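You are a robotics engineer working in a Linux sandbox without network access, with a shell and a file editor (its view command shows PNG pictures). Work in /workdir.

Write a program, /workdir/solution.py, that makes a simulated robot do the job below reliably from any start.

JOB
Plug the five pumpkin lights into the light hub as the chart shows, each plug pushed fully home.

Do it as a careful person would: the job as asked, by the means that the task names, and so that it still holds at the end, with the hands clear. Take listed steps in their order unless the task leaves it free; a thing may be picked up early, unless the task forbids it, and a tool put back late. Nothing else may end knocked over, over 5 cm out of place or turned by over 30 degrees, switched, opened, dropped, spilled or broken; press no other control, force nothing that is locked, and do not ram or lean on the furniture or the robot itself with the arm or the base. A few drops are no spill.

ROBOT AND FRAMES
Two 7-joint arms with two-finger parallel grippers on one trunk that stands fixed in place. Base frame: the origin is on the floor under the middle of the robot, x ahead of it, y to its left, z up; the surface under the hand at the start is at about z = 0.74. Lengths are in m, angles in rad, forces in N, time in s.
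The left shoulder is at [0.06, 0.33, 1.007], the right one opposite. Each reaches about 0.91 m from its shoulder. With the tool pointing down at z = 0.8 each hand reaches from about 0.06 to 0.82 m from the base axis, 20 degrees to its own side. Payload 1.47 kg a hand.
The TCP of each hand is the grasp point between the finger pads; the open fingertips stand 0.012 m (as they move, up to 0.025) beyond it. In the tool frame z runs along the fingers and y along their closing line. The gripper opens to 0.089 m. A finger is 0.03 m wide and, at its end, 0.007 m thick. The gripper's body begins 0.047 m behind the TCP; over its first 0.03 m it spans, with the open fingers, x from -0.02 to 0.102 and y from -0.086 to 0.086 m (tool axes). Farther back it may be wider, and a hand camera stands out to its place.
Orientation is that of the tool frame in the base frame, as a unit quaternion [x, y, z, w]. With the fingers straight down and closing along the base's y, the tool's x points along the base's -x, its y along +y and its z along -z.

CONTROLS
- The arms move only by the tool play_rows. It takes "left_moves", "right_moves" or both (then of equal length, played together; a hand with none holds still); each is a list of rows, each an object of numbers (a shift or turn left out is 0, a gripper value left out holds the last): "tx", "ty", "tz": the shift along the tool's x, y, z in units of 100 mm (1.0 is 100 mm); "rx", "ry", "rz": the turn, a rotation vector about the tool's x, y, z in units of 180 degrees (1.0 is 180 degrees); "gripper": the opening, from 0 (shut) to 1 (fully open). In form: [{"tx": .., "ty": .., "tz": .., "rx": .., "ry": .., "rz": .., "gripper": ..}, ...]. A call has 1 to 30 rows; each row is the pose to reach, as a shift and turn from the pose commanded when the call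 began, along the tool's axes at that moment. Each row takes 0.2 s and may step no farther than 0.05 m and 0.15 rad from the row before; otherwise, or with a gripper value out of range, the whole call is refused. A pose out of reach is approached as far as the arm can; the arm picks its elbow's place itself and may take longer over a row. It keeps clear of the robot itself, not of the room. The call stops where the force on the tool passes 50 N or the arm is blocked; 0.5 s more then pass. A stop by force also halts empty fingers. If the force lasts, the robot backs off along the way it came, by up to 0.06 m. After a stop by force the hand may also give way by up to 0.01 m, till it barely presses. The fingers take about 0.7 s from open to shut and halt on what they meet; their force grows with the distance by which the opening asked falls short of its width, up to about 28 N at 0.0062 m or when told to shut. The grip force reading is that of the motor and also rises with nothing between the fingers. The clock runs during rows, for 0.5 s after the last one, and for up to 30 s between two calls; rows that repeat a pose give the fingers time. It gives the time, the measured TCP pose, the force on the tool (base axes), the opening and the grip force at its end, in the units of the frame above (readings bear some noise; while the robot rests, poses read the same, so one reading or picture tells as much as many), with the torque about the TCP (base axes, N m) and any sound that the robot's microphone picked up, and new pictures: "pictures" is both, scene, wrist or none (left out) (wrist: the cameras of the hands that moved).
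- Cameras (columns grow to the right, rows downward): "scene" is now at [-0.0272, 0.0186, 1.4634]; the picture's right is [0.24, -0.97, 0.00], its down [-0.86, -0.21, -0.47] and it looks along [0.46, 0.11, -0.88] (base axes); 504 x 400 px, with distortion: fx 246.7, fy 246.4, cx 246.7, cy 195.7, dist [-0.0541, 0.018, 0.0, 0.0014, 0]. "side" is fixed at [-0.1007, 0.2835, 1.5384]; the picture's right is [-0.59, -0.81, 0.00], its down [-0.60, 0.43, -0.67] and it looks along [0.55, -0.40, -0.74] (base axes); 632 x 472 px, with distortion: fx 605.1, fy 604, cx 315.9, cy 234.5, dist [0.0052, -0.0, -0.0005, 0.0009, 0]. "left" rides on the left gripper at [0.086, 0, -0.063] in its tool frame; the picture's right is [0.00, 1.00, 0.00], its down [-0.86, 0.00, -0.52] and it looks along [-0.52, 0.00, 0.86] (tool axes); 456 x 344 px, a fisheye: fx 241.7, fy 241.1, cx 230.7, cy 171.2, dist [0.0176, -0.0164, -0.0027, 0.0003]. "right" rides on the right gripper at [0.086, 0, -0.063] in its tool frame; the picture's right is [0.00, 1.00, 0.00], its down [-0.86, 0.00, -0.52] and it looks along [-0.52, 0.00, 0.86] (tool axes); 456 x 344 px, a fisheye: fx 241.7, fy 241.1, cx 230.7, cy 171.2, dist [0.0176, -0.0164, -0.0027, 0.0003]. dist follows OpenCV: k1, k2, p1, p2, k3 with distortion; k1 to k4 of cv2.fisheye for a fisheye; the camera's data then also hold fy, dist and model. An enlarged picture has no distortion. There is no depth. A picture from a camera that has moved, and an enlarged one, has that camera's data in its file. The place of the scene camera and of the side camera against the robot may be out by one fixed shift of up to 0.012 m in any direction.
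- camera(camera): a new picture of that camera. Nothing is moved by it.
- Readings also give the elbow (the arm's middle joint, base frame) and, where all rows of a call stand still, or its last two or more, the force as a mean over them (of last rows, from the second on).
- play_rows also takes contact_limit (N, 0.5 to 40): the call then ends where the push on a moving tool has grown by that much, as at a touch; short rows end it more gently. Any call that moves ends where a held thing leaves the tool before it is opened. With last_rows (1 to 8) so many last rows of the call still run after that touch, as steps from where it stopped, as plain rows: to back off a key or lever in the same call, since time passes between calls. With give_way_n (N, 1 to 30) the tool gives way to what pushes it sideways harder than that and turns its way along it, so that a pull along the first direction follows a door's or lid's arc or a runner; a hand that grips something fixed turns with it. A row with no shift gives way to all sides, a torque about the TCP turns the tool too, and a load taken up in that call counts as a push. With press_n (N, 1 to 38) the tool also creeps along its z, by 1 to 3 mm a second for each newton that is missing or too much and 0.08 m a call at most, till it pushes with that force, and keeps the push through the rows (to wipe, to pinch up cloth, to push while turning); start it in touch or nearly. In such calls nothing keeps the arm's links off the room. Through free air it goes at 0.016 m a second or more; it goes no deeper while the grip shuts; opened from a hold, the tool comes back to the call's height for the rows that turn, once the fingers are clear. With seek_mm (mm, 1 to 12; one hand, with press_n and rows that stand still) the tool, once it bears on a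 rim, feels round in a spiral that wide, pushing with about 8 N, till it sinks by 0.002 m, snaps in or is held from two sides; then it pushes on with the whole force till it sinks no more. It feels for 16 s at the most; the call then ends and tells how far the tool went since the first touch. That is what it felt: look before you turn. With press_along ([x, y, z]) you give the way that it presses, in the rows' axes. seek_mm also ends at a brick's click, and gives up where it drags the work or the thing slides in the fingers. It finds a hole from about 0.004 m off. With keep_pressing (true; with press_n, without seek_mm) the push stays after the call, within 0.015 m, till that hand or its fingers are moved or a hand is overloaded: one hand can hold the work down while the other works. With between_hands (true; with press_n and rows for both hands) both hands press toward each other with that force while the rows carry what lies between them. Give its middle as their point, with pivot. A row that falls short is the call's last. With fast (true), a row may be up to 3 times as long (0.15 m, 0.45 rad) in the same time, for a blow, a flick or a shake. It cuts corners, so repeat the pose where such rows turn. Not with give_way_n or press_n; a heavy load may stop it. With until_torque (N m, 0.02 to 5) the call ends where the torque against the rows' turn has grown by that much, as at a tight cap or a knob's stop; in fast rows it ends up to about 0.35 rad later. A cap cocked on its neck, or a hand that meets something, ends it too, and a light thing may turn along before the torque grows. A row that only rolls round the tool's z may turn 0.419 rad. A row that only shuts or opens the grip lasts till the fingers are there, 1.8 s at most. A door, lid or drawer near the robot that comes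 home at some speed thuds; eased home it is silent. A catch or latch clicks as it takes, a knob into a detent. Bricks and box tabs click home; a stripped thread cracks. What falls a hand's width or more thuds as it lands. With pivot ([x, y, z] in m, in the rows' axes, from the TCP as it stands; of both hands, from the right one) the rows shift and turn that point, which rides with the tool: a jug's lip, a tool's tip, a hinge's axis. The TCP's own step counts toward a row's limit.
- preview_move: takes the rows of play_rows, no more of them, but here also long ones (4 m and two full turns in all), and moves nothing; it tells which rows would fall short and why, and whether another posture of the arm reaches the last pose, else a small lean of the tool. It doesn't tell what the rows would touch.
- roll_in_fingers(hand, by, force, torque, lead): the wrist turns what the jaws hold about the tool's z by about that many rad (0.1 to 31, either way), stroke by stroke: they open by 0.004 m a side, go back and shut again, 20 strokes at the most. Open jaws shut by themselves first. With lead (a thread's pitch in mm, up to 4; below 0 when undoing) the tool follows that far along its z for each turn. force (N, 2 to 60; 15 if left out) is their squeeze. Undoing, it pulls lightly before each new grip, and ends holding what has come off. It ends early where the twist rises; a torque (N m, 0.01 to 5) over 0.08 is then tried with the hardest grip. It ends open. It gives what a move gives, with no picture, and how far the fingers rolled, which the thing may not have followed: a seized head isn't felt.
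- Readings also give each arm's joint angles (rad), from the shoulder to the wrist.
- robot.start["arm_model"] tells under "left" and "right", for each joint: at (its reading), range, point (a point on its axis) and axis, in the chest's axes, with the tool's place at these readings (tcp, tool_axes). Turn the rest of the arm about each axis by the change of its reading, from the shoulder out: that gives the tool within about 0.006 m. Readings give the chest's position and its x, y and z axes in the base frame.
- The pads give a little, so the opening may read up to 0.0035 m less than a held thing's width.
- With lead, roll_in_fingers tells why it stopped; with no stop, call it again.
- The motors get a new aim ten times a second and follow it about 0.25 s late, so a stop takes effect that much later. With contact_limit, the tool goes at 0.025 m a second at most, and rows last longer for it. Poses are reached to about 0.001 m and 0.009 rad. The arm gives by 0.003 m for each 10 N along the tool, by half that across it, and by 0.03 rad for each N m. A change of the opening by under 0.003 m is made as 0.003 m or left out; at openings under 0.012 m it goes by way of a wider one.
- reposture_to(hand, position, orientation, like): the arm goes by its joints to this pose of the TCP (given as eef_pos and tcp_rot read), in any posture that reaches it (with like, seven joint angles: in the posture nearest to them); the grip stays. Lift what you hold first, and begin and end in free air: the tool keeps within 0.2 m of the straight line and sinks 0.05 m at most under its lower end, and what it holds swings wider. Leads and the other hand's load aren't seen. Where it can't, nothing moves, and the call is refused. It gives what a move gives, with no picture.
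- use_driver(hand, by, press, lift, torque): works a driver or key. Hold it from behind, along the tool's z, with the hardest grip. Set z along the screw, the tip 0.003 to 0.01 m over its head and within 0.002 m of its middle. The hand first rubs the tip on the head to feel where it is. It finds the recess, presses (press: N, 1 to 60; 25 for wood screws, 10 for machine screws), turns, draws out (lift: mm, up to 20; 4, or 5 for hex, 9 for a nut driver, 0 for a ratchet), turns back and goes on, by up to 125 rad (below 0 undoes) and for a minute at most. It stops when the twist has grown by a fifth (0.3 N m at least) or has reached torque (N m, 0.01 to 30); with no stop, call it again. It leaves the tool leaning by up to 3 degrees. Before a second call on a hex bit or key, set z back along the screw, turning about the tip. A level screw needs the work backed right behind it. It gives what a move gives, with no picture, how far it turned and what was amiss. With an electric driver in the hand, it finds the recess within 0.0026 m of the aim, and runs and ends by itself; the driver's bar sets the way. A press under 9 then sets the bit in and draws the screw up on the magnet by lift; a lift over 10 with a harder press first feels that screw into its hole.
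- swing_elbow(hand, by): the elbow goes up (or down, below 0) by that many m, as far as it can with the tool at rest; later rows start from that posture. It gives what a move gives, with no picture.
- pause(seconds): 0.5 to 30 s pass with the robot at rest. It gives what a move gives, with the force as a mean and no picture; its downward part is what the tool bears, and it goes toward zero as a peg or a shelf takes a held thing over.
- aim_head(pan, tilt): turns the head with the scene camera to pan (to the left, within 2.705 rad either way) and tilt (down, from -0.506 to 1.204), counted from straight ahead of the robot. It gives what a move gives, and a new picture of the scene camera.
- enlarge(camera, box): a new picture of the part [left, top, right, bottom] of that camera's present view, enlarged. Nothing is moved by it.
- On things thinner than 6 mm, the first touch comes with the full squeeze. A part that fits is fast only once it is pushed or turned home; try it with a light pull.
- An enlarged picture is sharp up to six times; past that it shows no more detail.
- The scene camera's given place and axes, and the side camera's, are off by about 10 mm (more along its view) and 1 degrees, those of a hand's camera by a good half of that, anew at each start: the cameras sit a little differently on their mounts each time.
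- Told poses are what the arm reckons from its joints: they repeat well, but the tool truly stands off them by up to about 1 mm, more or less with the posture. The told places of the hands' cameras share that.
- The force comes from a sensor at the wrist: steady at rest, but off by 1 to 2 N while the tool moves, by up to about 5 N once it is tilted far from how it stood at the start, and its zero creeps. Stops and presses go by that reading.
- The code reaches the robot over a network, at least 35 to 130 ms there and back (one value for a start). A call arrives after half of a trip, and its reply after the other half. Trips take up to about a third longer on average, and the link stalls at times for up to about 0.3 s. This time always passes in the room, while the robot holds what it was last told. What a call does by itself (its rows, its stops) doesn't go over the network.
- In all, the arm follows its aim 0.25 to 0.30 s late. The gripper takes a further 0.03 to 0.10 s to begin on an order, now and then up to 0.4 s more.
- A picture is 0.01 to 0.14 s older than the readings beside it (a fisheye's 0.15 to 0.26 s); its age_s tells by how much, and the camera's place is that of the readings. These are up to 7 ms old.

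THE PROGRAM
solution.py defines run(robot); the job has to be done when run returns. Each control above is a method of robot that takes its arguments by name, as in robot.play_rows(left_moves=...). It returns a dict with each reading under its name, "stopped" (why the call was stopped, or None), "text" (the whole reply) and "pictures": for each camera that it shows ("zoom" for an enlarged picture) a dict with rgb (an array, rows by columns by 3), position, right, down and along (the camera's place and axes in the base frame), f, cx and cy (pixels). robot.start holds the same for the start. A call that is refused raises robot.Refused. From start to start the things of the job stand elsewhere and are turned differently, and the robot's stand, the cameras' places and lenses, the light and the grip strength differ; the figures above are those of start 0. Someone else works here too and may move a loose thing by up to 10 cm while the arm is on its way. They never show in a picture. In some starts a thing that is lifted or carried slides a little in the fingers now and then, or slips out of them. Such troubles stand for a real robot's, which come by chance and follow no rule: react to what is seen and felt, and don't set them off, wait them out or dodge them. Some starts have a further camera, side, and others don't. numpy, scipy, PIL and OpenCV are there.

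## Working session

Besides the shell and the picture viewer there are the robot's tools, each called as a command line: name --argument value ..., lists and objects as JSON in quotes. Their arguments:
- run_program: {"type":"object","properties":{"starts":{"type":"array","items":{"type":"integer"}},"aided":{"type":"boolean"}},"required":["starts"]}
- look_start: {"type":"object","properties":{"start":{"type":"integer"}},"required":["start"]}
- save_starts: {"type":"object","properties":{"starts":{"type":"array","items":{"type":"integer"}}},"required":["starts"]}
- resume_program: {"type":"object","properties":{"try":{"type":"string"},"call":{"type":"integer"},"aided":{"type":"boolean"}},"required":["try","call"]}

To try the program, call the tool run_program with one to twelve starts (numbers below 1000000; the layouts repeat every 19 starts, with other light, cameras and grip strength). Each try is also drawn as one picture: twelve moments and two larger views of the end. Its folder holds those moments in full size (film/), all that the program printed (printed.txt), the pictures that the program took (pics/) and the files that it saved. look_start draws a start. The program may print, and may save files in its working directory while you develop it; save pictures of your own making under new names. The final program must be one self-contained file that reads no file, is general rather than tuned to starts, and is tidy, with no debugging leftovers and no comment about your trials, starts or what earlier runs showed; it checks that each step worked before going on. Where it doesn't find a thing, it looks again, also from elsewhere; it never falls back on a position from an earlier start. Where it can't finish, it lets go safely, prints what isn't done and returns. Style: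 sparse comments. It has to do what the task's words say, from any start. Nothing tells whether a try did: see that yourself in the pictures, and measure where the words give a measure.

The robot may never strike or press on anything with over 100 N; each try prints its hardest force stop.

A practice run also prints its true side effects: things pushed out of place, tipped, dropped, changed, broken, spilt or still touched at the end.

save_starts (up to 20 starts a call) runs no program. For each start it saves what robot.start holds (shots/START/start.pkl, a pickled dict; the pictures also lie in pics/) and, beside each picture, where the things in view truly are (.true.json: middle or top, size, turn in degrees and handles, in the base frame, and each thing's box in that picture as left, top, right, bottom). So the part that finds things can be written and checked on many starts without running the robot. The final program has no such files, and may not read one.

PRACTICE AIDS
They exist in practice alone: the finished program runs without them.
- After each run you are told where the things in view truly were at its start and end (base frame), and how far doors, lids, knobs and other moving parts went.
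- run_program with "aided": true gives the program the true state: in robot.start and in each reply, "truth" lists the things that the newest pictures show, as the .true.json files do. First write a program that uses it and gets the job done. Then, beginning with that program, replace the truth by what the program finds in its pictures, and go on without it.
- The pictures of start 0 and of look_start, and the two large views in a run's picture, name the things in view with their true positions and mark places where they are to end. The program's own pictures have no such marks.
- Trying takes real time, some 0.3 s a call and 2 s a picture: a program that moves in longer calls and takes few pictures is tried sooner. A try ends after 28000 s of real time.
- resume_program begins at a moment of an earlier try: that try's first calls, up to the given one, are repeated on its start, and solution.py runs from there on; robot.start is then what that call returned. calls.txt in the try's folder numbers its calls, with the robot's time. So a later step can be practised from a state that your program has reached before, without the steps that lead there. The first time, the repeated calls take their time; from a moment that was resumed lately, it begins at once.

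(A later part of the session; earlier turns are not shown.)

```bash
cd /workdir && sed -n 801,1305p solution.py
```

```text
    def __init__(self, plan, hidden):
        self.plan = plan
        self.taken = hidden | ~plan.seen | (plan.darkness(0.05) > 0.48)

    def room(self, points):
        return sample(ndimage.distance_transform_edt(~self.taken) * self.plan.step, self.plan.pixel(points))

    def without(self, plug):
        """The same, as a picture, with this plug and the start of its lead taken out."""
        return (self.taken & ~self.plan.outline(plug.solids() + [plug.lead(0.075, 0.003)], 0.0025)).astype(np.float32)

    def at_grip(self, picture, plug, offset=0.0):
        """The share taken of the patch where the fingers come down."""
        patch = cuboid(GRIP_AT + offset + np.linspace(-0.017, 0.017, 18), np.linspace(-0.019, 0.019, 20), [0])
        return float(sample(picture, self.plan.pixel(plug.centre + patch @ plug.axes.T)).mean())


# ---------------------------------------------------------------- the job

TIP_GAP = 0.0045      # fingertips over the table in a grip: a lead fits under them
OPEN = 0.022
LOW, HIGH = PLUG_SIDE + 0.006, 0.065      # heights at which a plug is carried
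CLEAR = 0.125         # the TCP's height over the table at which it passes over everything
HOME = 0.0005         # a plug that stands out less than this is home
SNAPPED = 0.0015      # or up to this, if it was heard to snap in and has not crept out since
MOST_RELAYS, MOST_STEPS = 4, 30
# Places along a plug, and along its lead, by which it can be shifted; and how poor a hold each gives.
HOLDS = {0.0: 0.0, 0.012: 0.02, -0.012: 0.02, -0.022: 0.035, -0.045: 0.13, -0.07: 0.17}


class Job:
    def __init__(self, robot):
        self.robot = robot
        self.arms = [Arm(robot, 'left'), Arm(robot, 'right')]
        self.arm = self.hub = self.chart = self.clutter = self.held = None
        self.pumpkins, self.plugs, self.missing, self.unsure = {}, {}, set(), set()
        self.gaps, self.snapped, self.allowed = {}, set(), dict.fromkeys(COLOURS, HOME)
        self.relaid, self.failed = dict.fromkeys(COLOURS, 0), dict.fromkeys(COLOURS, 0)

    def loose(self):
        return [colour for colour in COLOURS if colour not in self.gaps]

    def lying(self):
        return [colour for colour in self.loose() if colour not in self.missing]

    def undone(self):
        return [colour for colour in COLOURS if self.gaps.get(colour, np.inf) > self.allowed[colour]]

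    # ------------------------------------------------------------ looking

    def lookouts(self):
        """Functions that give an enlarged picture of some points: from the head, then from each hand."""
        def look(points):
            return View(self.robot.enlarge(camera='scene', box=whole.box(points))['pictures']['zoom'])

        for pan, tilt in ((0.0, 0.92), (0.2, 0.85), (-0.2, 1.0)):
            whole = View(self.robot.aim_head(pan=pan, tilt=tilt)['pictures']['scene'])
            yield look
        for arm in self.arms:
            arm.follow([(np.array([0.36, 0.06 * arm.outward, 1.1]), tool_down(0, 0.3))])
            yield arm.look
            arm.park()

    def find_hub_and_chart(self):
        for look in self.lookouts():
            views = []
            for y in (-0.13, 0.13, -0.39, 0.39):
                if self.hub is None:
                    views.append(look(cuboid((0.42, 0.82), (y - 0.15, y + 0.15), [TABLE + PORT_HEIGHT])))
                    self.hub = find_hub(views)
            for half in (0.34, 0.45) if self.hub else ():
                view = look(self.hub.area((0.1, 0.36), (-half, half), (0.0, 0.26)))
                self.chart = read_chart(view, self.hub.point(0.2, 0, 0.1))
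                if self.chart:
                    return
        raise Trouble('the chart could not be read' if self.hub else 'the hub was not found')

    def rise(self, inward=-0.19, left=0.0):
        hub, arm = self.hub, self.arm
        arm.go(arm.raised(hub.table + CLEAR))
        arm.follow([(hub.point(inward, left, 0.385), tool_down(hub.yaw))], opening=0.089)
        arm.straighten()

    def calibrate(self):
        """Place the hub and the hand's camera exactly, from several views of the ports."""
        arm, sightings = self.arm, []
        self.rise()
        stands = ((-0.09, 0, 0.23, 0, 0.15), (-0.07, 0, 0.125, 0, 0.2), (-0.13, 0, 0.115, 0, 0.5),
                  (-0.1, -0.07, 0.13, 0.45, 0.3), (-0.1, 0.05, 0.13, 0, 0.3), (-0.17, 0, 0.2, 0, 0.45))
        for inward, aside, height, yaw, lean in stands:
            axes = tool_down(self.hub.yaw + yaw * arm.outward, lean)
            arm.follow([(self.hub.point(inward, aside * arm.outward, height), axes)], opening=0.089)
            pad = 0.012 if sightings else 0.04
            view = arm.look(self.hub.area((-pad, pad), (-0.09 - pad, 0, 0.09 + pad), [PORT_HEIGHT]))
            seen = self.hub if sightings else find_hub([view])
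            if seen is None:
                continue
            ports, pixels = match_ports(view, seen, 0.014)
            if len(ports) >= 3:
                sightings.append((view.picture, ports, pixels))
                arm.mount, self.hub, miss = adjust(sightings, seen, 0.004)
        if len(sightings) < 4 or miss > 1.5:
            raise Trouble('the ports were not seen well enough')
        return sightings

    def touch_table(self):
        """The table's height as the fingertips find it, at its barest spot, and a sighting of their seam."""
        hub, arm = self.hub, self.arm
        spots = hub.area(np.arange(-0.14, -0.035, 0.01), np.arange(-0.12, 0.121, 0.01), [PLUG_SIDE])
        spot = spots[np.argmax(np.minimum(self.clutter.room(spots), 0.035)
                               - 0.03 * np.linalg.norm(hub.local(spots) + [0.05, 0], axis=1))]
        lean = arm.lean(spot)
        arm.go(self.tip_pose(spot, hub.yaw, lean, 0.1), self.tip_pose(spot, hub.yaw, lean, 0.012), opening=0.015)
        seam = arm.seam()
        if not arm.follow([self.tip_pose(spot, hub.yaw, lean, -0.008)], step=0.001, contact_limit=3):
            raise Trouble('the fingers did not meet the table')
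        return (arm.position + arm.axes @ [0, 0, FINGER_TIP])[2] - FINGER_HALF * abs(arm.axes[2, 0]), seam

    def survey(self):
        """Look over the table from above, and again from elsewhere while something does not show."""
        hub, arm = self.hub, self.arm
        for inward, left, least in ((-0.19, 0.0, 0.63), (-0.13, 0.09, 0.63), (-0.13, -0.09, 0.63), (-0.25, 0.0, 0.0)):
            self.rise(inward, left)
            views = [arm.look(hub.area((-0.2, 0.03), (-0.17, 0.17)))]
            views += [arm.look(hub.area((-0.31, 0.15), (0.08 * side, 0.38 * side))) for side in (-1, 1)]
            self.pumpkins.update(find_pumpkins(views, hub))
            if len(self.pumpkins) == len(COLOURS):
                self.find_loose_plugs(views, least)
                if not self.missing:
                    return
        if not self.plugs:
            raise Trouble('the pumpkins and their plugs were not all found')

    def find_loose_plugs(self, views, least):
        """Find the loose plugs where they were, or else anew, by their leads, among those that score this much."""
        hub = self.hub
        low, high = hub.centre - [0.38, 0.56, 0], hub.centre + [0.12, 0.56, 0]
        plan = Plan(views, hub.table + PLUG_SIDE, low, high)
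        solids = [pumpkin_solid(centre, hub.table) for centre in self.pumpkins.values()]
        placed = [solid for colour, gap in self.gaps.items() for solid in self.home(colour, gap).solids()]
        hidden = plan.outline(solids + placed + [hub.solid()], 0.002) | (hub.local(plan.points)[..., 0] > 0.09)
        self.clutter = Clutter(plan, hidden)

        self.missing, strangers = set(self.loose()), []
        for score, plug in find_plugs(plan, hidden):
            plug = trued(views, plug)
            for colour in self.missing & set(self.plugs):
                if apart(plug.centre, self.plugs[colour].centre) < 0.01:
                    self.plugs[colour] = plug
                    self.missing.remove(colour)
                    break
            else:
                strangers += [plug] if score > least else []
        if len(strangers) < len(self.missing):
            return
        colours = [colour for colour in self.loose() if colour in self.missing | self.unsure]
        found = strangers[:len(self.missing)] + [self.plugs[colour] for colour in colours if colour not in self.missing]
        if len(colours) > 1:
            plan = Plan(views, hub.table + 0.003, low, high)
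            hidden = plan.outline(solids + [plug.solids()[0] for plug in found], 0.001)
            hidden |= ~plan.seen & (cv2.dilate(plan.seen.astype(np.uint8), disc(40)) > 0)
            pumpkins = {colour: self.pumpkins[colour] for colour in colours}
            before = {colour: plug for colour, plug in self.plugs.items() if colour not in self.unsure}
            ranked = pairings(trace_leads(plan, hidden, found, pumpkins), found, pumpkins, before)
            if not ranked:
                return
            lowest, best = ranked[0]
            found = [found[best[colour]] for colour in colours]
            self.unsure = {colour for doubt, other in ranked for colour in colours
                           if doubt < lowest + 25 and other[colour] != best[colour]}
        self.plugs.update(zip(colours, found))
        self.failed.update(dict.fromkeys(self.missing, 0))
        self.missing.clear()

    def inspect_ports(self):
        """Measure how far each plug in the hub stands out; one that is not there counts as loose again."""
        hub, arm = self.hub, self.arm
        arm.go(arm.raised(hub.table + CLEAR))
        arm.go((hub.point(-0.05, 0, 0.16), tool_down(hub.yaw, 0.12)), opening=0.089)
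        view = arm.look(hub.area((-0.045, 0.0), (-0.103, 0, 0.103), [PORT_HEIGHT]))
        shift = hub_as_seen(view, hub).centre - hub.centre
        for colour in list(self.gaps):
            home = self.home(colour).centre + shift
            fits = [fit_plug(view, lambda x: Plug(home - (gap + x[0]) * hub.inward + x[1] * hub.left, hub.yaw),
                             (0.004, 0.001)) for gap in (0.0, 0.006)]
            plug, share = max(fits, key=lambda fit: fit[1])
            self.gaps[colour] = float((home - plug.centre) @ hub.inward)
            if share < 0.45 or self.gaps[colour] > PIN:
                del self.gaps[colour]

    # ------------------------------------------------------------ poses

    def home(self, colour, gap=0.0):
        """That colour's plug in its port, or this gap short of it."""
        return Plug(self.hub.ports[self.chart[colour]] - self.hub.inward * (PLUG_HALF + gap), self.hub.yaw)

    def tip_pose(self, point, yaw, lean, height):
        """The pose with the fingertips over this point, their lowest corner this high over the table."""
        axes = tool_down(yaw, lean)
        tips = at_height(point, self.hub.table + height + FINGER_HALF * abs(np.sin(lean)))
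        return tips - FINGER_TIP * axes[:, 2], axes

    def holding_pose(self, plug):
        """The pose that puts the held plug there."""
        centre, lean = self.held
        axes = tool_down(plug.yaw, lean)
        return plug.centre - axes @ centre, axes

    def held_plug(self):
        centre, lean = self.held
        angles = Rotation.from_matrix(self.arm.axes @ tool_down(0, lean).T).as_euler('ZYX')
        return Plug(self.arm.position + self.arm.axes @ centre, *angles)

    # ------------------------------------------------------------ handling

    def pick(self, colour, offset=0.0, fussy=False):
        """Grip that plug, on the table or in its port, this far along from the usual place.

        fussy: only if it lies flat and free. A plug that lies too much askew for the wrist is turned by the jaws.
        """
        arm, in_port = self.arm, colour in self.gaps
        seen = self.home(colour, self.gaps[colour]) if in_port else self.plugs[colour]
        depth = TIP_GAP + PORT_HEIGHT - PLUG_SIDE if in_port else TIP_GAP if offset > -0.03 else 0.001
        lean = max(arm.lean(seen.centre), arm.lean(self.home(colour).centre))
        skew = arm.nearest_yaw(seen.centre, seen.yaw) - seen.yaw

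        def over(plug, height):
            return self.tip_pose(plug.along(GRIP_AT + offset), plug.yaw + skew, lean, height)

        arm.go(over(seen, 0.14), opening=OPEN + 0.03 * abs(np.sin(skew)))
        arm.straighten()
        arm.go(over(seen, 0.08))
        plug, share = fit_level_plug(arm.look(seen.centre + cuboid((-0.035, 0.035), (-0.035, 0.035), [0])), seen)
        if share < 0.4 and offset > -0.03:
            raise Trouble(f'the {colour} plug is not where it was')
        if fussy and (share < 0.8 or abs(skew) > 0.1):
            raise Trouble(f'the {colour} plug does not lie straight, flat and free')
        plug = plug if share > 0.4 else seen
        touched = arm.follow([over(plug, depth)], step=0.005, contact_limit=5)
        if fussy and touched or arm.position[2] > over(plug, depth + 0.004)[0][2]:
            raise Trouble(f'something is in the way of the {colour} plug')
        arm.grip(0)
        if not (0.0125 < arm.width < 0.017 or offset and arm.width > 0.001):
            raise Trouble(f'the fingers did not close on the {colour} plug')
        centre = (plug.centre - arm.position) @ arm.axes
        self.held = (centre * [1, 0, 1], float(np.arcsin(arm.axes[:, 2] @ heading(plug.yaw + skew))))

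    def check_grip(self):
        """See how the plug sits in the fingers now, and go by that; gives how far to the left the port shows."""
        arm, before = self.arm, self.held_plug()
        view = arm.look(before.centre + cuboid((-0.035, 0.036), (-0.015, 0.015), (-0.008, 0.012)), margin=0.0012)
        fits = []
        for slide, drop, dip in itertools.product((0, -0.005, 0.005), (0, 0.004), (0, -0.2, 0.2)):
            start = before.along(slide) - drop * UP
            fits.append(fit_plug(view, lambda x: Plug(start + arm.axes @ x[:3], before.yaw, before.pitch + dip + x[3],
                                                      before.roll), (0.003, 0.001, 0.002, 0.06)))
            if fits[-1][1] > 0.9:
                break
        plug, share = max(fits, key=lambda fit: fit[1])
        centre, lean = (plug.centre - arm.position) @ arm.axes, self.held[1] + plug.pitch - before.pitch
        if share < 0.8 or arm.width < 0.0125:
            raise Trouble('the plug is not in the fingers as it should be')
        self.held = (centre, lean)
        if centre[0] > GRIP_AT + NOSE - 0.0015 or not -0.1 < lean < 0.45:
            raise Trouble('the plug has slid too far in the fingers')
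        return self.hub.local(hub_as_seen(view, self.hub).centre)[1]

    def carry(self, goal, height):
        """Take the held plug up to that height, across, and down to the goal."""
        way = []
        for plug in (self.held_plug(), goal):
            back = min(0.0, -0.045 - self.hub.local(plug.centre)[0]) * self.hub.inward
            way.append(Plug(at_height(plug.centre + back, self.hub.table + height), plug.yaw))
        self.arm.go(*map(self.holding_pose, way + [goal]), step=0.015, contact_limit=6)

    def let_go(self):
        arm = self.arm
        self.held = None
        arm.grip(min(arm.width + 0.0055, 0.089))
        arm.follow([arm.shifted(0.03 * UP)], step=0.01)

    def relay(self, colour, spot, offset):
        """Shift a plug to the spot, low over the table, so that a lead above it stays behind."""
        self.pick(colour, offset)
        self.carry(Plug(spot.centre + 0.001 * UP, spot.yaw), LOW)
        self.plugs[colour] = spot
        self.relaid[colour] += 1
        self.let_go()

    def held_gap(self):
        return -self.hub.local(self.held_plug().along(PLUG_HALF))[0]

    def insert(self, colour, left, up):
        """Try the held plug in its port, aiming this far to the left and up; gives whether it went home."""
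        hub, arm = self.hub, self.arm
        aside = (self.check_grip() + left) * hub.left + up * UP
        for gap in (PIN + 0.005, PIN + 0.002):
            arm.go(self.holding_pose(Plug(self.home(colour, gap).centre + aside, hub.yaw)), step=0.002)
        snapped = arm.press(0.018 * hub.inward, 9)
        if self.held_gap() > PIN - 0.001 or arm.width < 0.0125:
            return False
        for force in (28, 38):
            snapped |= arm.press(0.029 * hub.inward, force)
            if snapped:
                self.snapped.add(colour)
                return True
        self.check_grip()
        return self.held_gap() < HOME

    def draw_back(self):
        self.arm.go(self.arm.shifted(min(self.held_gap() - PIN - 0.008, 0) * self.hub.inward), step=0.003)

    def plug_in(self, colour):
        """Plug in a loose plug, or one that is only part way in."""
        self.pick(colour, fussy=colour in self.loose() and self.failed[colour] < 2)
        self.snapped.discard(colour)
        if self.gaps.pop(colour, None) is None:
            self.carry(self.home(colour, PIN + 0.008), HIGH)
        else:
            self.draw_back()
        for left, up in ((0, 0), (0, 1), (0, -1), (1, 0), (-1, 0), (0, 2), (0, -2)):
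            if self.insert(colour, 0.0012 * left, 0.0012 * up):
                break
            self.draw_back()
        else:
            raise Trouble(f'the {colour} plug did not go into its port')
        self.leave_in_port(colour)

    def press_again(self, colour):
        self.pick(colour)
        self.arm.press(0.029 * self.hub.inward, 28)
        self.leave_in_port(colour)

    def leave_in_port(self, colour):
        """Let go and see that the plug is home. Should it come out again, its place is in front of its port."""
        self.gaps[colour], self.allowed[colour] = PIN / 2, HOME
        self.plugs[colour] = Plug(at_height(self.home(colour, 0.05).centre, self.hub.table + PLUG_SIDE), self.hub.yaw)
        self.let_go()
        self.inspect_ports()
        if colour in self.snapped and colour in self.gaps:
            self.allowed[colour] = np.clip(self.gaps[colour] + 0.0007, HOME, SNAPPED)

    def shift_pumpkin(self, colour, spot):
        hub, arm, start = self.hub, self.arm, self.pumpkins[colour]
        axes = tool_down(hub.yaw, arm.lean(start))
        arm.go((at_height(start, hub.table + CLEAR), axes), opening=0.089)
        arm.go((at_height(start, hub.table + 0.04), axes), step=0.005, contact_limit=4)
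        arm.grip(2 * PUMPKIN_RADIUS - 0.005)
        arm.go(arm.shifted(at_height(spot - start, 0.001)), step=0.005, contact_limit=8)
        arm.grip(0.089)
        arm.go(arm.raised(hub.table + CLEAR), step=0.02)

    def recover(self, colour):
        """After a step that went wrong: lay what is held back where it lay, or as near as may be, and get clear."""
        arm, resting = self.arm, self.hub.table + PLUG_SIDE
        if self.held and arm.width > 0.001:
            self.held = (self.held[0], float(np.clip(self.held[1], 0, 0.4)))
            spot, raised = self.plugs[colour], self.held_plug().centre[2] > resting + LOW
            try:
                self.draw_back()
                self.carry(Plug(spot.centre + 0.006 * UP, spot.yaw), HIGH if raised else LOW)
            except Trouble as trouble:
                print(trouble)
            arm.follow([arm.shifted((resting - self.held_plug().centre[2]) * UP)], step=0.003, contact_limit=3)
        self.let_go()

    # ------------------------------------------------------------ choosing

    def pumpkin_in_the_way(self):
        """(colour, the nearest place where it would not be) of a pumpkin that blocks a port or a plug, or None."""
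        hub = self.hub
        lines = [np.vstack([grip_line(self.home(colour, gap)) for gap in (0, PIN + 0.008)]) for colour in self.loose()]
        lines += [grip_line(self.plugs[colour]) for colour in self.lying()]
        lines = np.vstack(lines)
        for colour, centre in self.pumpkins.items():
            if nearest(centre[:2], lines) < PUMPKIN_RADIUS + 0.015:
                others = [other[:2] for other in self.pumpkins.values() if other is not centre]
                for distance in np.arange(0.004, 0.13, 0.002):
                    for spot in (centre + distance * heading(way) for way in np.radians(np.arange(0, 360, 10))):
                        inward, left = hub.local(spot)
                        if (nearest(spot[:2], lines) > PUMPKIN_RADIUS + 0.019 and nearest(spot[:2], others) > 0.078
                                and np.hypot(min(inward, 0), max(abs(left) - HUB_HALF, 0)) > PUMPKIN_RADIUS + 0.008):
                            return colour, spot
        return None

    def harm(self, lead, colour, plug):
        """How much a lead that hangs from the hub would hinder plugging in that colour from there."""
        return threat(lead, plug) + 10 * snag(self.hub, lead, plug, self.chart[colour], self.pumpkins[colour])

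    def obstacles(self, colour):
        """Rows of (x, y, margin): what fingers on that colour's loose plug have to keep away from."""
        rows = [(*centre[:2], PUMPKIN_RADIUS + 0.022) for centre in self.pumpkins.values()]
        rows += [(*self.plugs[other].along(step)[:2], 0.028)
                 for other in set(self.lying()) - {colour} for step in (-0.018, -0.004, 0.01)]
        rows += [(*self.home(other).along(step)[:2], 0.032) for other in self.gaps for step in (-0.024, -0.01)]
        return np.array(rows)

    def best_hold(self, colour):
        """Where to grip that plug to shift it: the freest place, or the next one after each failure."""
        plug, obstacles = self.plugs[colour], self.obstacles(colour)
        picture = self.clutter.without(plug)
        ranked = sorted(HOLDS, key=lambda offset: HOLDS[offset] + self.clutter.at_grip(picture, plug, offset)
                        - 8 * min(finger_room(plug, offset, obstacles).min(), 0))
        return ranked[max(self.failed[colour] - 1, 0) % len(ranked)]

    def best_relay(self, colour, leads):
        """(cost, step): a shift to a spot near by where that plug is clear of the other leads, now and later."""
        hub, plug, offset = self.hub, self.plugs[colour], self.best_hold(colour)
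        picture, obstacles = self.clutter.without(plug), self.obstacles(colour)
        least = np.minimum(finger_room(plug, offset, obstacles), 0) - 0.001
        taken = self.clutter.at_grip(picture, plug, offset) + 0.025
        lefts = hub.local(plug.centre)[1] + np.arange(-0.09, 0.091, 0.006)
        best = (np.inf, None)
        for centre in hub.area(np.arange(-0.17, -0.04, 0.01), lefts, [PLUG_SIDE]):
            spot, move = Plug(centre, hub.yaw), centre - plug.centre
            if (apart(centre, plug.centre) < 0.015 or finger_room(spot, 0.0, obstacles).min() < 0.002
                    or apart(centre, self.pumpkins[colour]) > LEAD_LENGTH[colour] - 0.07):
                continue
            way = [Plug(plug.centre + share * move, plug.yaw + share * wrap(hub.yaw - plug.yaw))
                   for share in np.linspace(0.2, 1, 6)]
            if any((finger_room(there, offset, obstacles) < least).any() for there in way):
                continue
            shoving = np.maximum.accumulate([self.clutter.at_grip(picture, there, offset) > taken for there in way])
            cost = 10 * self.clutter.at_grip(picture, spot) + (5 + 25 * shoving.mean()) * apart(centre, plug.centre)
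            cost += sum(self.harm(lead, colour, spot) + threat(relaid_lead(plug, spot), self.plugs[other])
                        for other, lead in leads.items() if other != colour)
            if offset and move @ plug.axes[:, 0] * np.sign(offset) < 0.015:
                cost += 0.25 if offset > -0.03 else 1.5      # it is best drawn out by the end that is gripped
            if cost < best[0]:
                best = (cost, functools.partial(self.relay, colour, spot, offset))
        return best

    def next_step(self):
        """(colour, step): a plug that is free and whose lead will hinder no other goes in; else one is shifted."""
        for colour in self.undone():
            if colour in self.gaps and self.failed[colour] < 3:
                crept = colour in self.snapped and self.gaps[colour] < SNAPPED
                return colour, functools.partial(self.press_again if crept else self.plug_in, colour)
        blocking = self.pumpkin_in_the_way()
        if blocking:
            return blocking[0], functools.partial(self.shift_pumpkin, *blocking)
        plugs = {colour: self.plugs[colour] for colour in self.lying()}
        if not plugs:
            raise Trouble('no plug is left that can be taken')
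        leads = {colour: future_lead(self.hub, self.chart[colour], plug, self.pumpkins[colour], LEAD_LENGTH[colour])
                 for colour, plug in plugs.items()}
        for colour in sorted(self.unsure & set(plugs), key=self.relaid.get):
            step = self.best_relay(colour, leads)[1]
            if step and self.relaid[colour] + self.failed[colour] < 2:
                return colour, step
        self.unsure.clear()

        harm = {colour: {other: self.harm(leads[colour], other, plugs[other]) for other in plugs if other != colour}
                for colour in plugs}
        cover = {colour: min(self.clutter.at_grip(self.clutter.without(plug), plug) / 0.03 + self.failed[colour], 1)
                 for colour, plug in plugs.items()}
        cost = {colour: sum(harm[colour].values()) + cover[colour] for colour in plugs}
        choices = [(cost[colour], colour, functools.partial(self.plug_in, colour)) for colour in plugs]
        for colour in plugs if min(cost.values()) > 0.25 else ():
            if self.relaid[colour] < MOST_RELAYS:
                price, step = self.best_relay(colour, leads)
                after = min(cost[other] - harm[other].get(colour, cover[colour]) for other in plugs)
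                choices.append((after + 0.5 * price, colour, step))
        return min(choices, key=lambda choice: choice[0] + 0.3 * self.failed[choice[1]])[1:]

    def do(self):
        self.park()
        self.find_hub_and_chart()
        self.park()
        ports = self.hub.ports[list(self.chart.values())]
        self.arm = min(self.arms, key=lambda arm: max(apart(arm.shoulder, port) for port in ports))
        sightings = self.calibrate()
        self.survey()
        table, seam = self.touch_table()
        felt = Hub(at_height(self.hub.centre, table + PORT_HEIGHT), self.hub.yaw)
        self.arm.mount, self.hub, _ = adjust(sightings, felt, 0.00005, [seam] if seam else [])
        self.arm.go(self.arm.raised(self.hub.table + CLEAR))
        for _ in range(MOST_STEPS):
            colour, step = self.next_step()
            try:
                step()
                self.failed[colour] = 0
            except (Trouble, self.robot.Refused) as trouble:
                print(trouble)
                self.failed[colour] += 1
                self.recover(colour)
            if not self.undone():
                return
            self.survey()

    def park(self):
        if self.held:
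            self.let_go()
        for arm in self.arms:
            arm.park()


def run(robot):
    job = Job(robot)
    try:
        job.do()
    except (Trouble, robot.Refused) as trouble:
        print(trouble)
    job.park()
    print('Not plugged in: ' + ', '.join(job.undone()) if job.undone() else 'All five plugs are home.')
```

run_program --starts '[2014,2015,2016,2017,2018,2019,2020,2021,2022,2023]' --aided false

```text
start 2014: the program ran to its end; ended at 285 s after 188 calls; force stops 0; side effects: none; picture: runs/020_start2014/film.png
truly, at the start (base frame, m): orange pumpkin lead middle [0.341, 0.234, 0.742]; orange pumpkin plug middle [0.455, 0.026, 0.747], turned -90.0 degrees; white pumpkin lead middle [0.356, 0.221, 0.742]; white pumpkin plug middle [0.435, 0.078, 0.747], turned -94.0 degrees; green pumpkin lead middle [0.364, 0.181, 0.743]; green pumpkin plug middle [0.425, 0.118, 0.747], turned -89.0 degrees; blue pumpkin lead middle [0.382, -0.14, 0.743]; blue pumpkin plug middle [0.444, -0.076, 0.747], turned -88.0 degrees; yellow pumpkin lead middle [0.297, -0.154, 0.741]; yellow pumpkin plug middle [0.398, -0.018, 0.747], turned -91.0 degrees; blue pumpkin light middle [0.523, -0.177, 0.776], turned -88.0 degrees; yellow pumpkin light middle [0.469, -0.264, 0.776], turned -91.0 degrees; green pumpkin light middle [0.497, 0.226, 0.776], turned -89.0 degrees; white pumpkin light middle [0.528, 0.315, 0.776], turned -94.0 degrees; plug chart middle [0.768, -0.069, 0.873], turned -69.0 degrees; orange pumpkin light middle [0.532, 0.405, 0.776], turned -90.0 degrees
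truly, at the end (base frame, m): orange pumpkin lead middle [0.366, 0.205, 0.746]; orange pumpkin plug middle [0.501, -0.024, 0.778], turned -90.0 degrees; white pumpkin lead middle [0.384, 0.203, 0.747]; white pumpkin plug middle [0.501, 0.084, 0.778], turned -90.0 degrees; green pumpkin lead middle [0.415, 0.112, 0.755]; green pumpkin plug middle [0.501, 0.012, 0.778], turned -90.0 degrees; blue pumpkin lead middle [0.424, -0.061, 0.754]; blue pumpkin plug middle [0.501, 0.048, 0.778], turned -90.0 degrees; yellow pumpkin lead middle [0.373, -0.065, 0.748]; yellow pumpkin plug middle [0.501, 0.12, 0.778], turned -90.0 degrees; orange pumpkin light middle [0.532, 0.405, 0.776], turned -90.0 degrees; white pumpkin light middle [0.528, 0.315, 0.776], turned -94.0 degrees; yellow pumpkin light middle [0.469, -0.264, 0.776], turned -91.0 degrees
All five plugs are home.

start 2015: the program ran to its end; ended at 352 s after 224 calls; force stops 0; side effects: none; picture: runs/020_start2015/film.png
truly, at the start (base frame, m): orange pumpkin lead middle [0.484, 0.139, 0.743]; orange pumpkin plug middle [0.592, -0.071, 0.747], turned -93.0 degrees; white pumpkin lead middle [0.483, 0.096, 0.745]; white pumpkin plug middle [0.582, -0.032, 0.747], turned -86.0 degrees; green pumpkin lead middle [0.476, 0.06, 0.744]; green pumpkin plug middle [0.542, 0.002, 0.747], turned -84.0 degrees; blue pumpkin lead middle [0.477, -0.235, 0.745]; blue pumpkin plug middle [0.513, -0.154, 0.748], turned -71.0 degrees; yellow pumpkin lead middle [0.49, -0.233, 0.742]; yellow pumpkin plug middle [0.609, -0.114, 0.747], turned -99.0 degrees; green pumpkin light middle [0.605, 0.116, 0.776], turned -84.0 degrees; blue pumpkin light middle [0.626, -0.228, 0.776], turned -72.0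 degrees; white pumpkin light middle [0.64, 0.216, 0.776], turned -86.0 degrees; yellow pumpkin light middle [0.643, -0.368, 0.776], turned -99.0 degrees; orange pumpkin light middle [0.682, 0.305, 0.776], turned -92.0 degrees
truly, at the end (base frame, m): orange pumpkin lead middle [0.522, 0.097, 0.747]; orange pumpkin plug middle [0.651, -0.124, 0.778], turned -90.0 degrees; white pumpkin lead middle [0.525, 0.078, 0.749]; white pumpkin plug middle [0.651, -0.016, 0.778], turned -90.0 degrees; green pumpkin lead middle [0.543, 0.002, 0.753]; green pumpkin plug middle [0.651, -0.088, 0.778], turned -90.0 degrees; blue pumpkin lead middle [0.546, -0.138, 0.755]; blue pumpkin plug middle [0.65, -0.052, 0.779], turned -90.0 degrees; yellow pumpkin lead middle [0.532, -0.171, 0.749]; yellow pumpkin plug middle [0.651, 0.02, 0.778], turned -90.0 degrees
All five plugs are home.

start 2016: the program ran to its end; ended at 330 s after 222 calls; force stops 0; side effects: none; picture: runs/020_start2016/film.png
truly, at the start (base frame, m): orange pumpkin lead middle [0.375, 0.125, 0.742]; orange pumpkin plug middle [0.503, -0.074, 0.747], turned -87.0 degrees; white pumpkin lead middle [0.408, 0.099, 0.742]; white pumpkin plug middle [0.504, -0.034, 0.747], turned -88.0 degrees; green pumpkin lead middle [0.352, 0.087, 0.745]; green pumpkin plug middle [0.407, 0.017, 0.748], turned -96.0 degrees; blue pumpkin lead middle [0.353, -0.197, 0.744]; blue pumpkin plug middle [0.425, -0.144, 0.748], turned -97.0 degrees; yellow pumpkin lead middle [0.407, -0.256, 0.742]; yellow pumpkin plug middle [0.506, -0.12, 0.747], turned -90.0 degrees; blue pumpkin light middle [0.487, -0.254, 0.776], turned -97.0 degrees; green pumpkin light middle [0.49, 0.117, 0.776],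 turned -94.0 degrees; yellow pumpkin light middle [0.58, -0.365, 0.776], turned -90.0 degrees; white pumpkin light middle [0.568, 0.212, 0.776], turned -88.0 degrees; orange pumpkin light middle [0.554, 0.309, 0.776], turned -87.0 degrees; plug chart middle [0.753, -0.132, 0.873], turned -97.0 degrees
truly, at the end (base frame, m): orange pumpkin lead middle [0.402, 0.108, 0.746]; orange pumpkin plug middle [0.551, -0.124, 0.778], turned -90.0 degrees; white pumpkin lead middle [0.428, 0.104, 0.747]; white pumpkin plug middle [0.551, -0.016, 0.778], turned -90.0 degrees; green pumpkin lead middle [0.441, 0.002, 0.755]; green pumpkin plug middle [0.551, -0.088, 0.778], turned -90.0 degrees; blue pumpkin lead middle [0.43, -0.133, 0.753]; blue pumpkin plug middle [0.551, -0.052, 0.778], turned -90.0 degrees; yellow pumpkin lead middle [0.45, -0.177, 0.749]; yellow pumpkin plug middle [0.551, 0.02, 0.778], turned -89.0 degrees; yellow pumpkin light middle [0.58, -0.365, 0.776], turned -90.0 degrees
All five plugs are home.

start 2017: the program ran to its end; ended at 297 s after 190 calls; force stops 0; side effects: none; picture: runs/020_start2017/film.png
truly, at the start (base frame, m): orange pumpkin lead middle [0.467, 0.27, 0.742]; orange pumpkin plug middle [0.606, 0.074, 0.747], turned -84.0 degrees; white pumpkin lead middle [0.488, 0.263, 0.743]; white pumpkin plug middle [0.575, 0.125, 0.747], turned -91.0 degrees; green pumpkin lead middle [0.484, 0.254, 0.744]; green pumpkin plug middle [0.52, 0.172, 0.748], turned -112.0 degrees; blue pumpkin lead middle [0.543, -0.09, 0.743]; blue pumpkin plug middle [0.599, -0.02, 0.747], turned -82.0 degrees; yellow pumpkin lead middle [0.47, -0.091, 0.742]; yellow pumpkin plug middle [0.584, 0.033, 0.747],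 turned -97.0 degrees; green pumpkin light middle [0.624, 0.251, 0.776], turned -108.0 degrees; yellow pumpkin light middle [0.628, -0.22, 0.776], turned -97.0 degrees; blue pumpkin light middle [0.687, -0.113, 0.776], turned -82.0 degrees; white pumpkin light middle [0.655, 0.366, 0.776], turned -91.0 degrees
truly, at the end (base frame, m): orange pumpkin lead middle [0.494, 0.25, 0.746]; orange pumpkin plug middle [0.651, 0.026, 0.778], turned -90.0 degrees; white pumpkin lead middle [0.529, 0.245, 0.748]; white pumpkin plug middle [0.651, 0.134, 0.778], turned -90.0 degrees; green pumpkin lead middle [0.553, 0.157, 0.753]; green pumpkin plug middle [0.65, 0.062, 0.778], turned -90.0 degrees; blue pumpkin lead middle [0.579, -0.009, 0.754]; blue pumpkin plug middle [0.651, 0.098, 0.778], turned -90.0 degrees; yellow pumpkin lead middle [0.527, -0.015, 0.748]; yellow pumpkin plug middle [0.651, 0.17, 0.778], turned -90.0 degrees
All five plugs are home.

start 2018: the program ran to its end; ended at 291 s after 196 calls; force stops 0; side effects: none; picture: runs/020_start2018/film.png
truly, at the start (base frame, m): orange pumpkin lead middle [0.451, 0.211, 0.742]; orange pumpkin plug middle [0.594, 0.023, 0.747], turned -82.0 degrees; white pumpkin lead middle [0.54, 0.219, 0.742]; white pumpkin plug middle [0.619, 0.076, 0.747], turned -94.0 degrees; green pumpkin lead middle [0.546, 0.182, 0.743]; green pumpkin plug middle [0.606, 0.118, 0.747], turned -90.0 degrees; blue pumpkin lead middle [0.523, -0.152, 0.743]; blue pumpkin plug middle [0.58, -0.082, 0.747], turned -83.0 degrees; yellow pumpkin lead middle [0.506, -0.17, 0.742]; yellow pumpkin plug middle [0.596, -0.027, 0.747], turned -86.0 degrees; orange pumpkin light middle [0.615, 0.409, 0.776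], turned -82.0 degrees
truly, at the end (base frame, m): orange pumpkin lead middle [0.483, 0.197, 0.746]; orange pumpkin plug middle [0.651, -0.024, 0.778], turned -90.0 degrees; white pumpkin lead middle [0.553, 0.213, 0.747]; white pumpkin plug middle [0.651, 0.084, 0.778], turned -90.0 degrees; green pumpkin lead middle [0.581, 0.117, 0.756]; green pumpkin plug middle [0.651, 0.012, 0.778], turned -90.0 degrees; blue pumpkin lead middle [0.572, -0.062, 0.753]; blue pumpkin plug middle [0.65, 0.048, 0.777], turned -90.0 degrees; yellow pumpkin lead middle [0.556, -0.072, 0.749]; yellow pumpkin plug middle [0.651, 0.12, 0.778], turned -90.0 degrees
All five plugs are home.

start 2019: the program ran to its end; ended at 291 s after 190 calls; force stops 0; side effects: none; picture: runs/020_start2019/film.png
truly, at the start (base frame, m): orange pumpkin lead middle [0.449, 0.185, 0.742]; orange pumpkin plug middle [0.57, -0.018, 0.747], turned -88.0 degrees; white pumpkin lead middle [0.479, 0.178, 0.742]; white pumpkin plug middle [0.553, 0.033, 0.747], turned -97.0 degrees; green pumpkin lead middle [0.507, 0.134, 0.743]; green pumpkin plug middle [0.565, 0.069, 0.747], turned -92.0 degrees; blue pumpkin lead middle [0.49, -0.186, 0.743]; blue pumpkin plug middle [0.554, -0.123, 0.747], turned -89.0 degrees; yellow pumpkin lead middle [0.467, -0.199, 0.742]; yellow pumpkin plug middle [0.573, -0.067, 0.747], turned -93.0 degrees; blue pumpkin light middle [0.63, -0.226, 0.776], turned -89.0 degrees; green pumpkin light middle [0.642, 0.174, 0.776], turned -92.0 degrees
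truly, at the end (base frame, m): orange pumpkin lead middle [0.472, 0.166, 0.746]; orange pumpkin plug middle [0.601, -0.074, 0.778], turned -90.0 degrees; white pumpkin lead middle [0.5, 0.17, 0.747]; white pumpkin plug middle [0.601, 0.034, 0.778], turned -90.0 degrees; green pumpkin lead middle [0.537, 0.069, 0.758]; green pumpkin plug middle [0.601, -0.038, 0.778], turned -90.0 degrees; blue pumpkin lead middle [0.527, -0.111, 0.753]; blue pumpkin plug middle [0.601, -0.002, 0.778], turned -90.0 degrees; yellow pumpkin lead middle [0.503, -0.117, 0.748]; yellow pumpkin plug middle [0.601, 0.07, 0.778], turned -90.0 degrees
All five plugs are home.

start 2020: the program ran to its end; ended at 313 s after 206 calls; force stops 0; side effects: none; picture: runs/020_start2020/film.png
truly, at the start (base frame, m): orange pumpkin lead middle [0.42, 0.146, 0.742]; orange pumpkin plug middle [0.527, -0.065, 0.747], turned -92.0 degrees; white pumpkin lead middle [0.431, 0.114, 0.742]; white pumpkin plug middle [0.52, -0.023, 0.747], turned -90.0 degrees; green pumpkin lead middle [0.476, 0.084, 0.743]; green pumpkin plug middle [0.534, 0.018, 0.747], turned -92.0 degrees; blue pumpkin lead middle [0.428, -0.266, 0.745]; blue pumpkin plug middle [0.457, -0.18, 0.748], turned -61.0 degrees; yellow pumpkin lead middle [0.464, -0.255, 0.742]; yellow pumpkin plug middle [0.553, -0.111, 0.747], turned -86.0 degrees; white pumpkin light middle [0.596, 0.219, 0.776], turned -90.0 degrees; green pumpkin light middle [0.611, 0.123, 0.776], turned -92.0 degrees; blue pumpkin light middle [0.57, -0.238, 0.776], turned -63.0 degrees; orange pumpkin light middle [0.616, 0.311, 0.776], turned -92.0 degrees; yellow pumpkin light middle [0.645, -0.35, 0.776], turned -86.0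 degrees
truly, at the end (base frame, m): orange pumpkin lead middle [0.46, 0.111, 0.746]; orange pumpkin plug middle [0.601, -0.124, 0.778], turned -90.0 degrees; white pumpkin lead middle [0.47, 0.101, 0.747]; white pumpkin plug middle [0.601, -0.016, 0.778], turned -90.0 degrees; green pumpkin lead middle [0.521, 0.013, 0.754]; green pumpkin plug middle [0.601, -0.088, 0.778], turned -90.0 degrees; blue pumpkin lead middle [0.498, -0.147, 0.755]; blue pumpkin plug middle [0.6, -0.052, 0.779], turned -90.0 degrees; yellow pumpkin lead middle [0.507, -0.174, 0.75]; yellow pumpkin plug middle [0.601, 0.02, 0.778], turned -90.0 degrees
All five plugs are home.

start 2021: the program ran to its end; ended at 317 s after 207 calls; force stops 0; side effects: none; picture: runs/020_start2021/film.png
truly, at the start (base frame, m): orange pumpkin lead middle [0.486, 0.098, 0.731]; orange pumpkin plug middle [0.586, -0.115, 0.747], turned -94.0 degrees; white pumpkin lead middle [0.57, 0.045, 0.742]; white pumpkin plug middle [0.672, -0.084, 0.747], turned -88.0 degrees; green pumpkin lead middle [0.586, 0.019, 0.743]; green pumpkin plug middle [0.659, -0.034, 0.747], turned -81.0 degrees; blue pumpkin lead middle [0.539, -0.305, 0.743]; blue pumpkin plug middle [0.561, -0.218, 0.747], turned -58.0 degrees; yellow pumpkin lead middle [0.589, -0.354, 0.743]; yellow pumpkin plug middle [0.664, -0.189, 0.747], turned -79.0 degrees; green pumpkin light middle [0.71, 0.073, 0.776], turned -89.0 degrees; white pumpkin light middle [0.727, 0.164, 0.776], turned -86.0 degrees; orange pumpkin light middle [0.69, 0.257, 0.776], turned -94.0 degrees; blue pumpkin light middle [0.68, -0.266, 0.776], turned -58.0 degrees
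truly, at the end (base frame, m): orange pumpkin lead middle [0.548, 0.056, 0.746]; orange pumpkin plug middle [0.701, -0.174, 0.778], turned -90.0 degrees; white pumpkin lead middle [0.583, 0.05, 0.747]; white pumpkin plug middle [0.701, -0.066, 0.778], turned -90.0 degrees; green pumpkin lead middle [0.62, -0.038, 0.753]; green pumpkin plug middle [0.701, -0.138, 0.778], turned -91.0 degrees; blue pumpkin lead middle [0.6, -0.194, 0.753]; blue pumpkin plug middle [0.701, -0.102, 0.778], turned -90.0 degrees; yellow pumpkin lead middle [0.631, -0.238, 0.751]; yellow pumpkin plug middle [0.701, -0.03, 0.778], turned -90.0 degrees
All five plugs are home.

start 2022: the program ran to its end; ended at 295 s after 190 calls; force stops 0; side effects: none; picture: runs/020_start2022/film.png
truly, at the start (base frame, m): orange pumpkin lead middle [0.442, 0.185, 0.742]; orange pumpkin plug middle [0.555, -0.023, 0.747], turned -91.0 degrees; white pumpkin lead middle [0.514, 0.154, 0.742]; white pumpkin plug middle [0.608, 0.02, 0.747], turned -88.0 degrees; green pumpkin lead middle [0.484, 0.193, 0.744]; green pumpkin plug middle [0.505, 0.104, 0.748], turned -124.0 degrees; blue pumpkin lead middle [0.486, -0.162, 0.744]; blue pumpkin plug middle [0.562, -0.107, 0.747], turned -94.0 degrees; yellow pumpkin lead middle [0.49, -0.209, 0.743]; yellow pumpkin plug middle [0.585, -0.07, 0.747], turned -86.0 degrees; blue pumpkin light middle [0.618, -0.217, 0.776], turned -96.0 degrees; green pumpkin light middle [0.62, 0.163, 0.776], turned -118.0 degrees; yellow pumpkin light middle [0.666, -0.313, 0.776], turned -89.0 degrees; white pumpkin light middle [0.674, 0.265, 0.776], turned -88.0 degrees; orange pumpkin light middle [0.634, 0.355, 0.776], turned -91.0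 degrees
truly, at the end (base frame, m): orange pumpkin lead middle [0.492, 0.152, 0.746]; orange pumpkin plug middle [0.651, -0.074, 0.778], turned -90.0 degrees; white pumpkin lead middle [0.532, 0.157, 0.747]; white pumpkin plug middle [0.651, 0.034, 0.778], turned -90.0 degrees; green pumpkin lead middle [0.559, 0.066, 0.755]; green pumpkin plug middle [0.651, -0.038, 0.778], turned -90.0 degrees; blue pumpkin lead middle [0.545, -0.095, 0.752]; blue pumpkin plug middle [0.65, -0.002, 0.777], turned -90.0 degrees; yellow pumpkin lead middle [0.546, -0.124, 0.75]; yellow pumpkin plug middle [0.651, 0.07, 0.778], turned -90.0 degrees
All five plugs are home.

start 2023: the program ran to its end; ended at 390 s after 253 calls; force stops 0; side effects: none; picture: runs/020_start2023/film.png
truly, at the start (base frame, m): orange pumpkin lead middle [0.307, 0.227, 0.742]; orange pumpkin plug middle [0.429, 0.025, 0.747], turned -89.0 degrees; white pumpkin lead middle [0.36, 0.2, 0.742]; white pumpkin plug middle [0.456, 0.066, 0.747], turned -87.0 degrees; green pumpkin lead middle [0.32, 0.119, 0.744]; green pumpkin plug middle [0.366, 0.044, 0.747], turned -101.0 degrees; blue pumpkin lead middle [0.348, -0.161, 0.743]; blue pumpkin plug middle [0.396, -0.082, 0.747], turned -72.0 degrees; yellow pumpkin lead middle [0.338, -0.152, 0.742]; yellow pumpkin plug middle [0.447, -0.022, 0.747], turned -91.0 degrees; white pumpkin light middle [0.52, 0.312, 0.776], turned -87.0 degrees; orange pumpkin light middle [0.493, 0.406, 0.776], turned -88.0 degrees; blue pumpkin light middle [0.492, -0.165, 0.776], turned -76.0 degrees; yellow pumpkin light middle [0.505, -0.271, 0.776], turned -94.0 degrees; plug chart middle [0.708, 0.015, 0.873], turned -93.0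 degrees; green pumpkin light middle [0.46, 0.134, 0.776], turned -101.0 degrees
truly, at the end (base frame, m): orange pumpkin lead middle [0.346, 0.183, 0.746]; orange pumpkin plug middle [0.501, -0.024, 0.778], turned -90.0 degrees; white pumpkin lead middle [0.379, 0.204, 0.747]; white pumpkin plug middle [0.501, 0.084, 0.778], turned -90.0 degrees; green pumpkin lead middle [0.39, 0.086, 0.755]; green pumpkin plug middle [0.501, 0.012, 0.778], turned -90.0 degrees; blue pumpkin lead middle [0.41, -0.056, 0.752]; blue pumpkin plug middle [0.501, 0.048, 0.778], turned -90.0 degrees; yellow pumpkin lead middle [0.392, -0.067, 0.75]; yellow pumpkin plug middle [0.501, 0.12, 0.778], turned -90.0 degrees; orange pumpkin light middle [0.493, 0.406, 0.776], turned -88.0 degrees; white pumpkin light middle [0.52, 0.312, 0.776], turned -87.0 degrees; yellow pumpkin light middle [0.505, -0.271, 0.776], turned -94.0 degrees
All five plugs are home.
```

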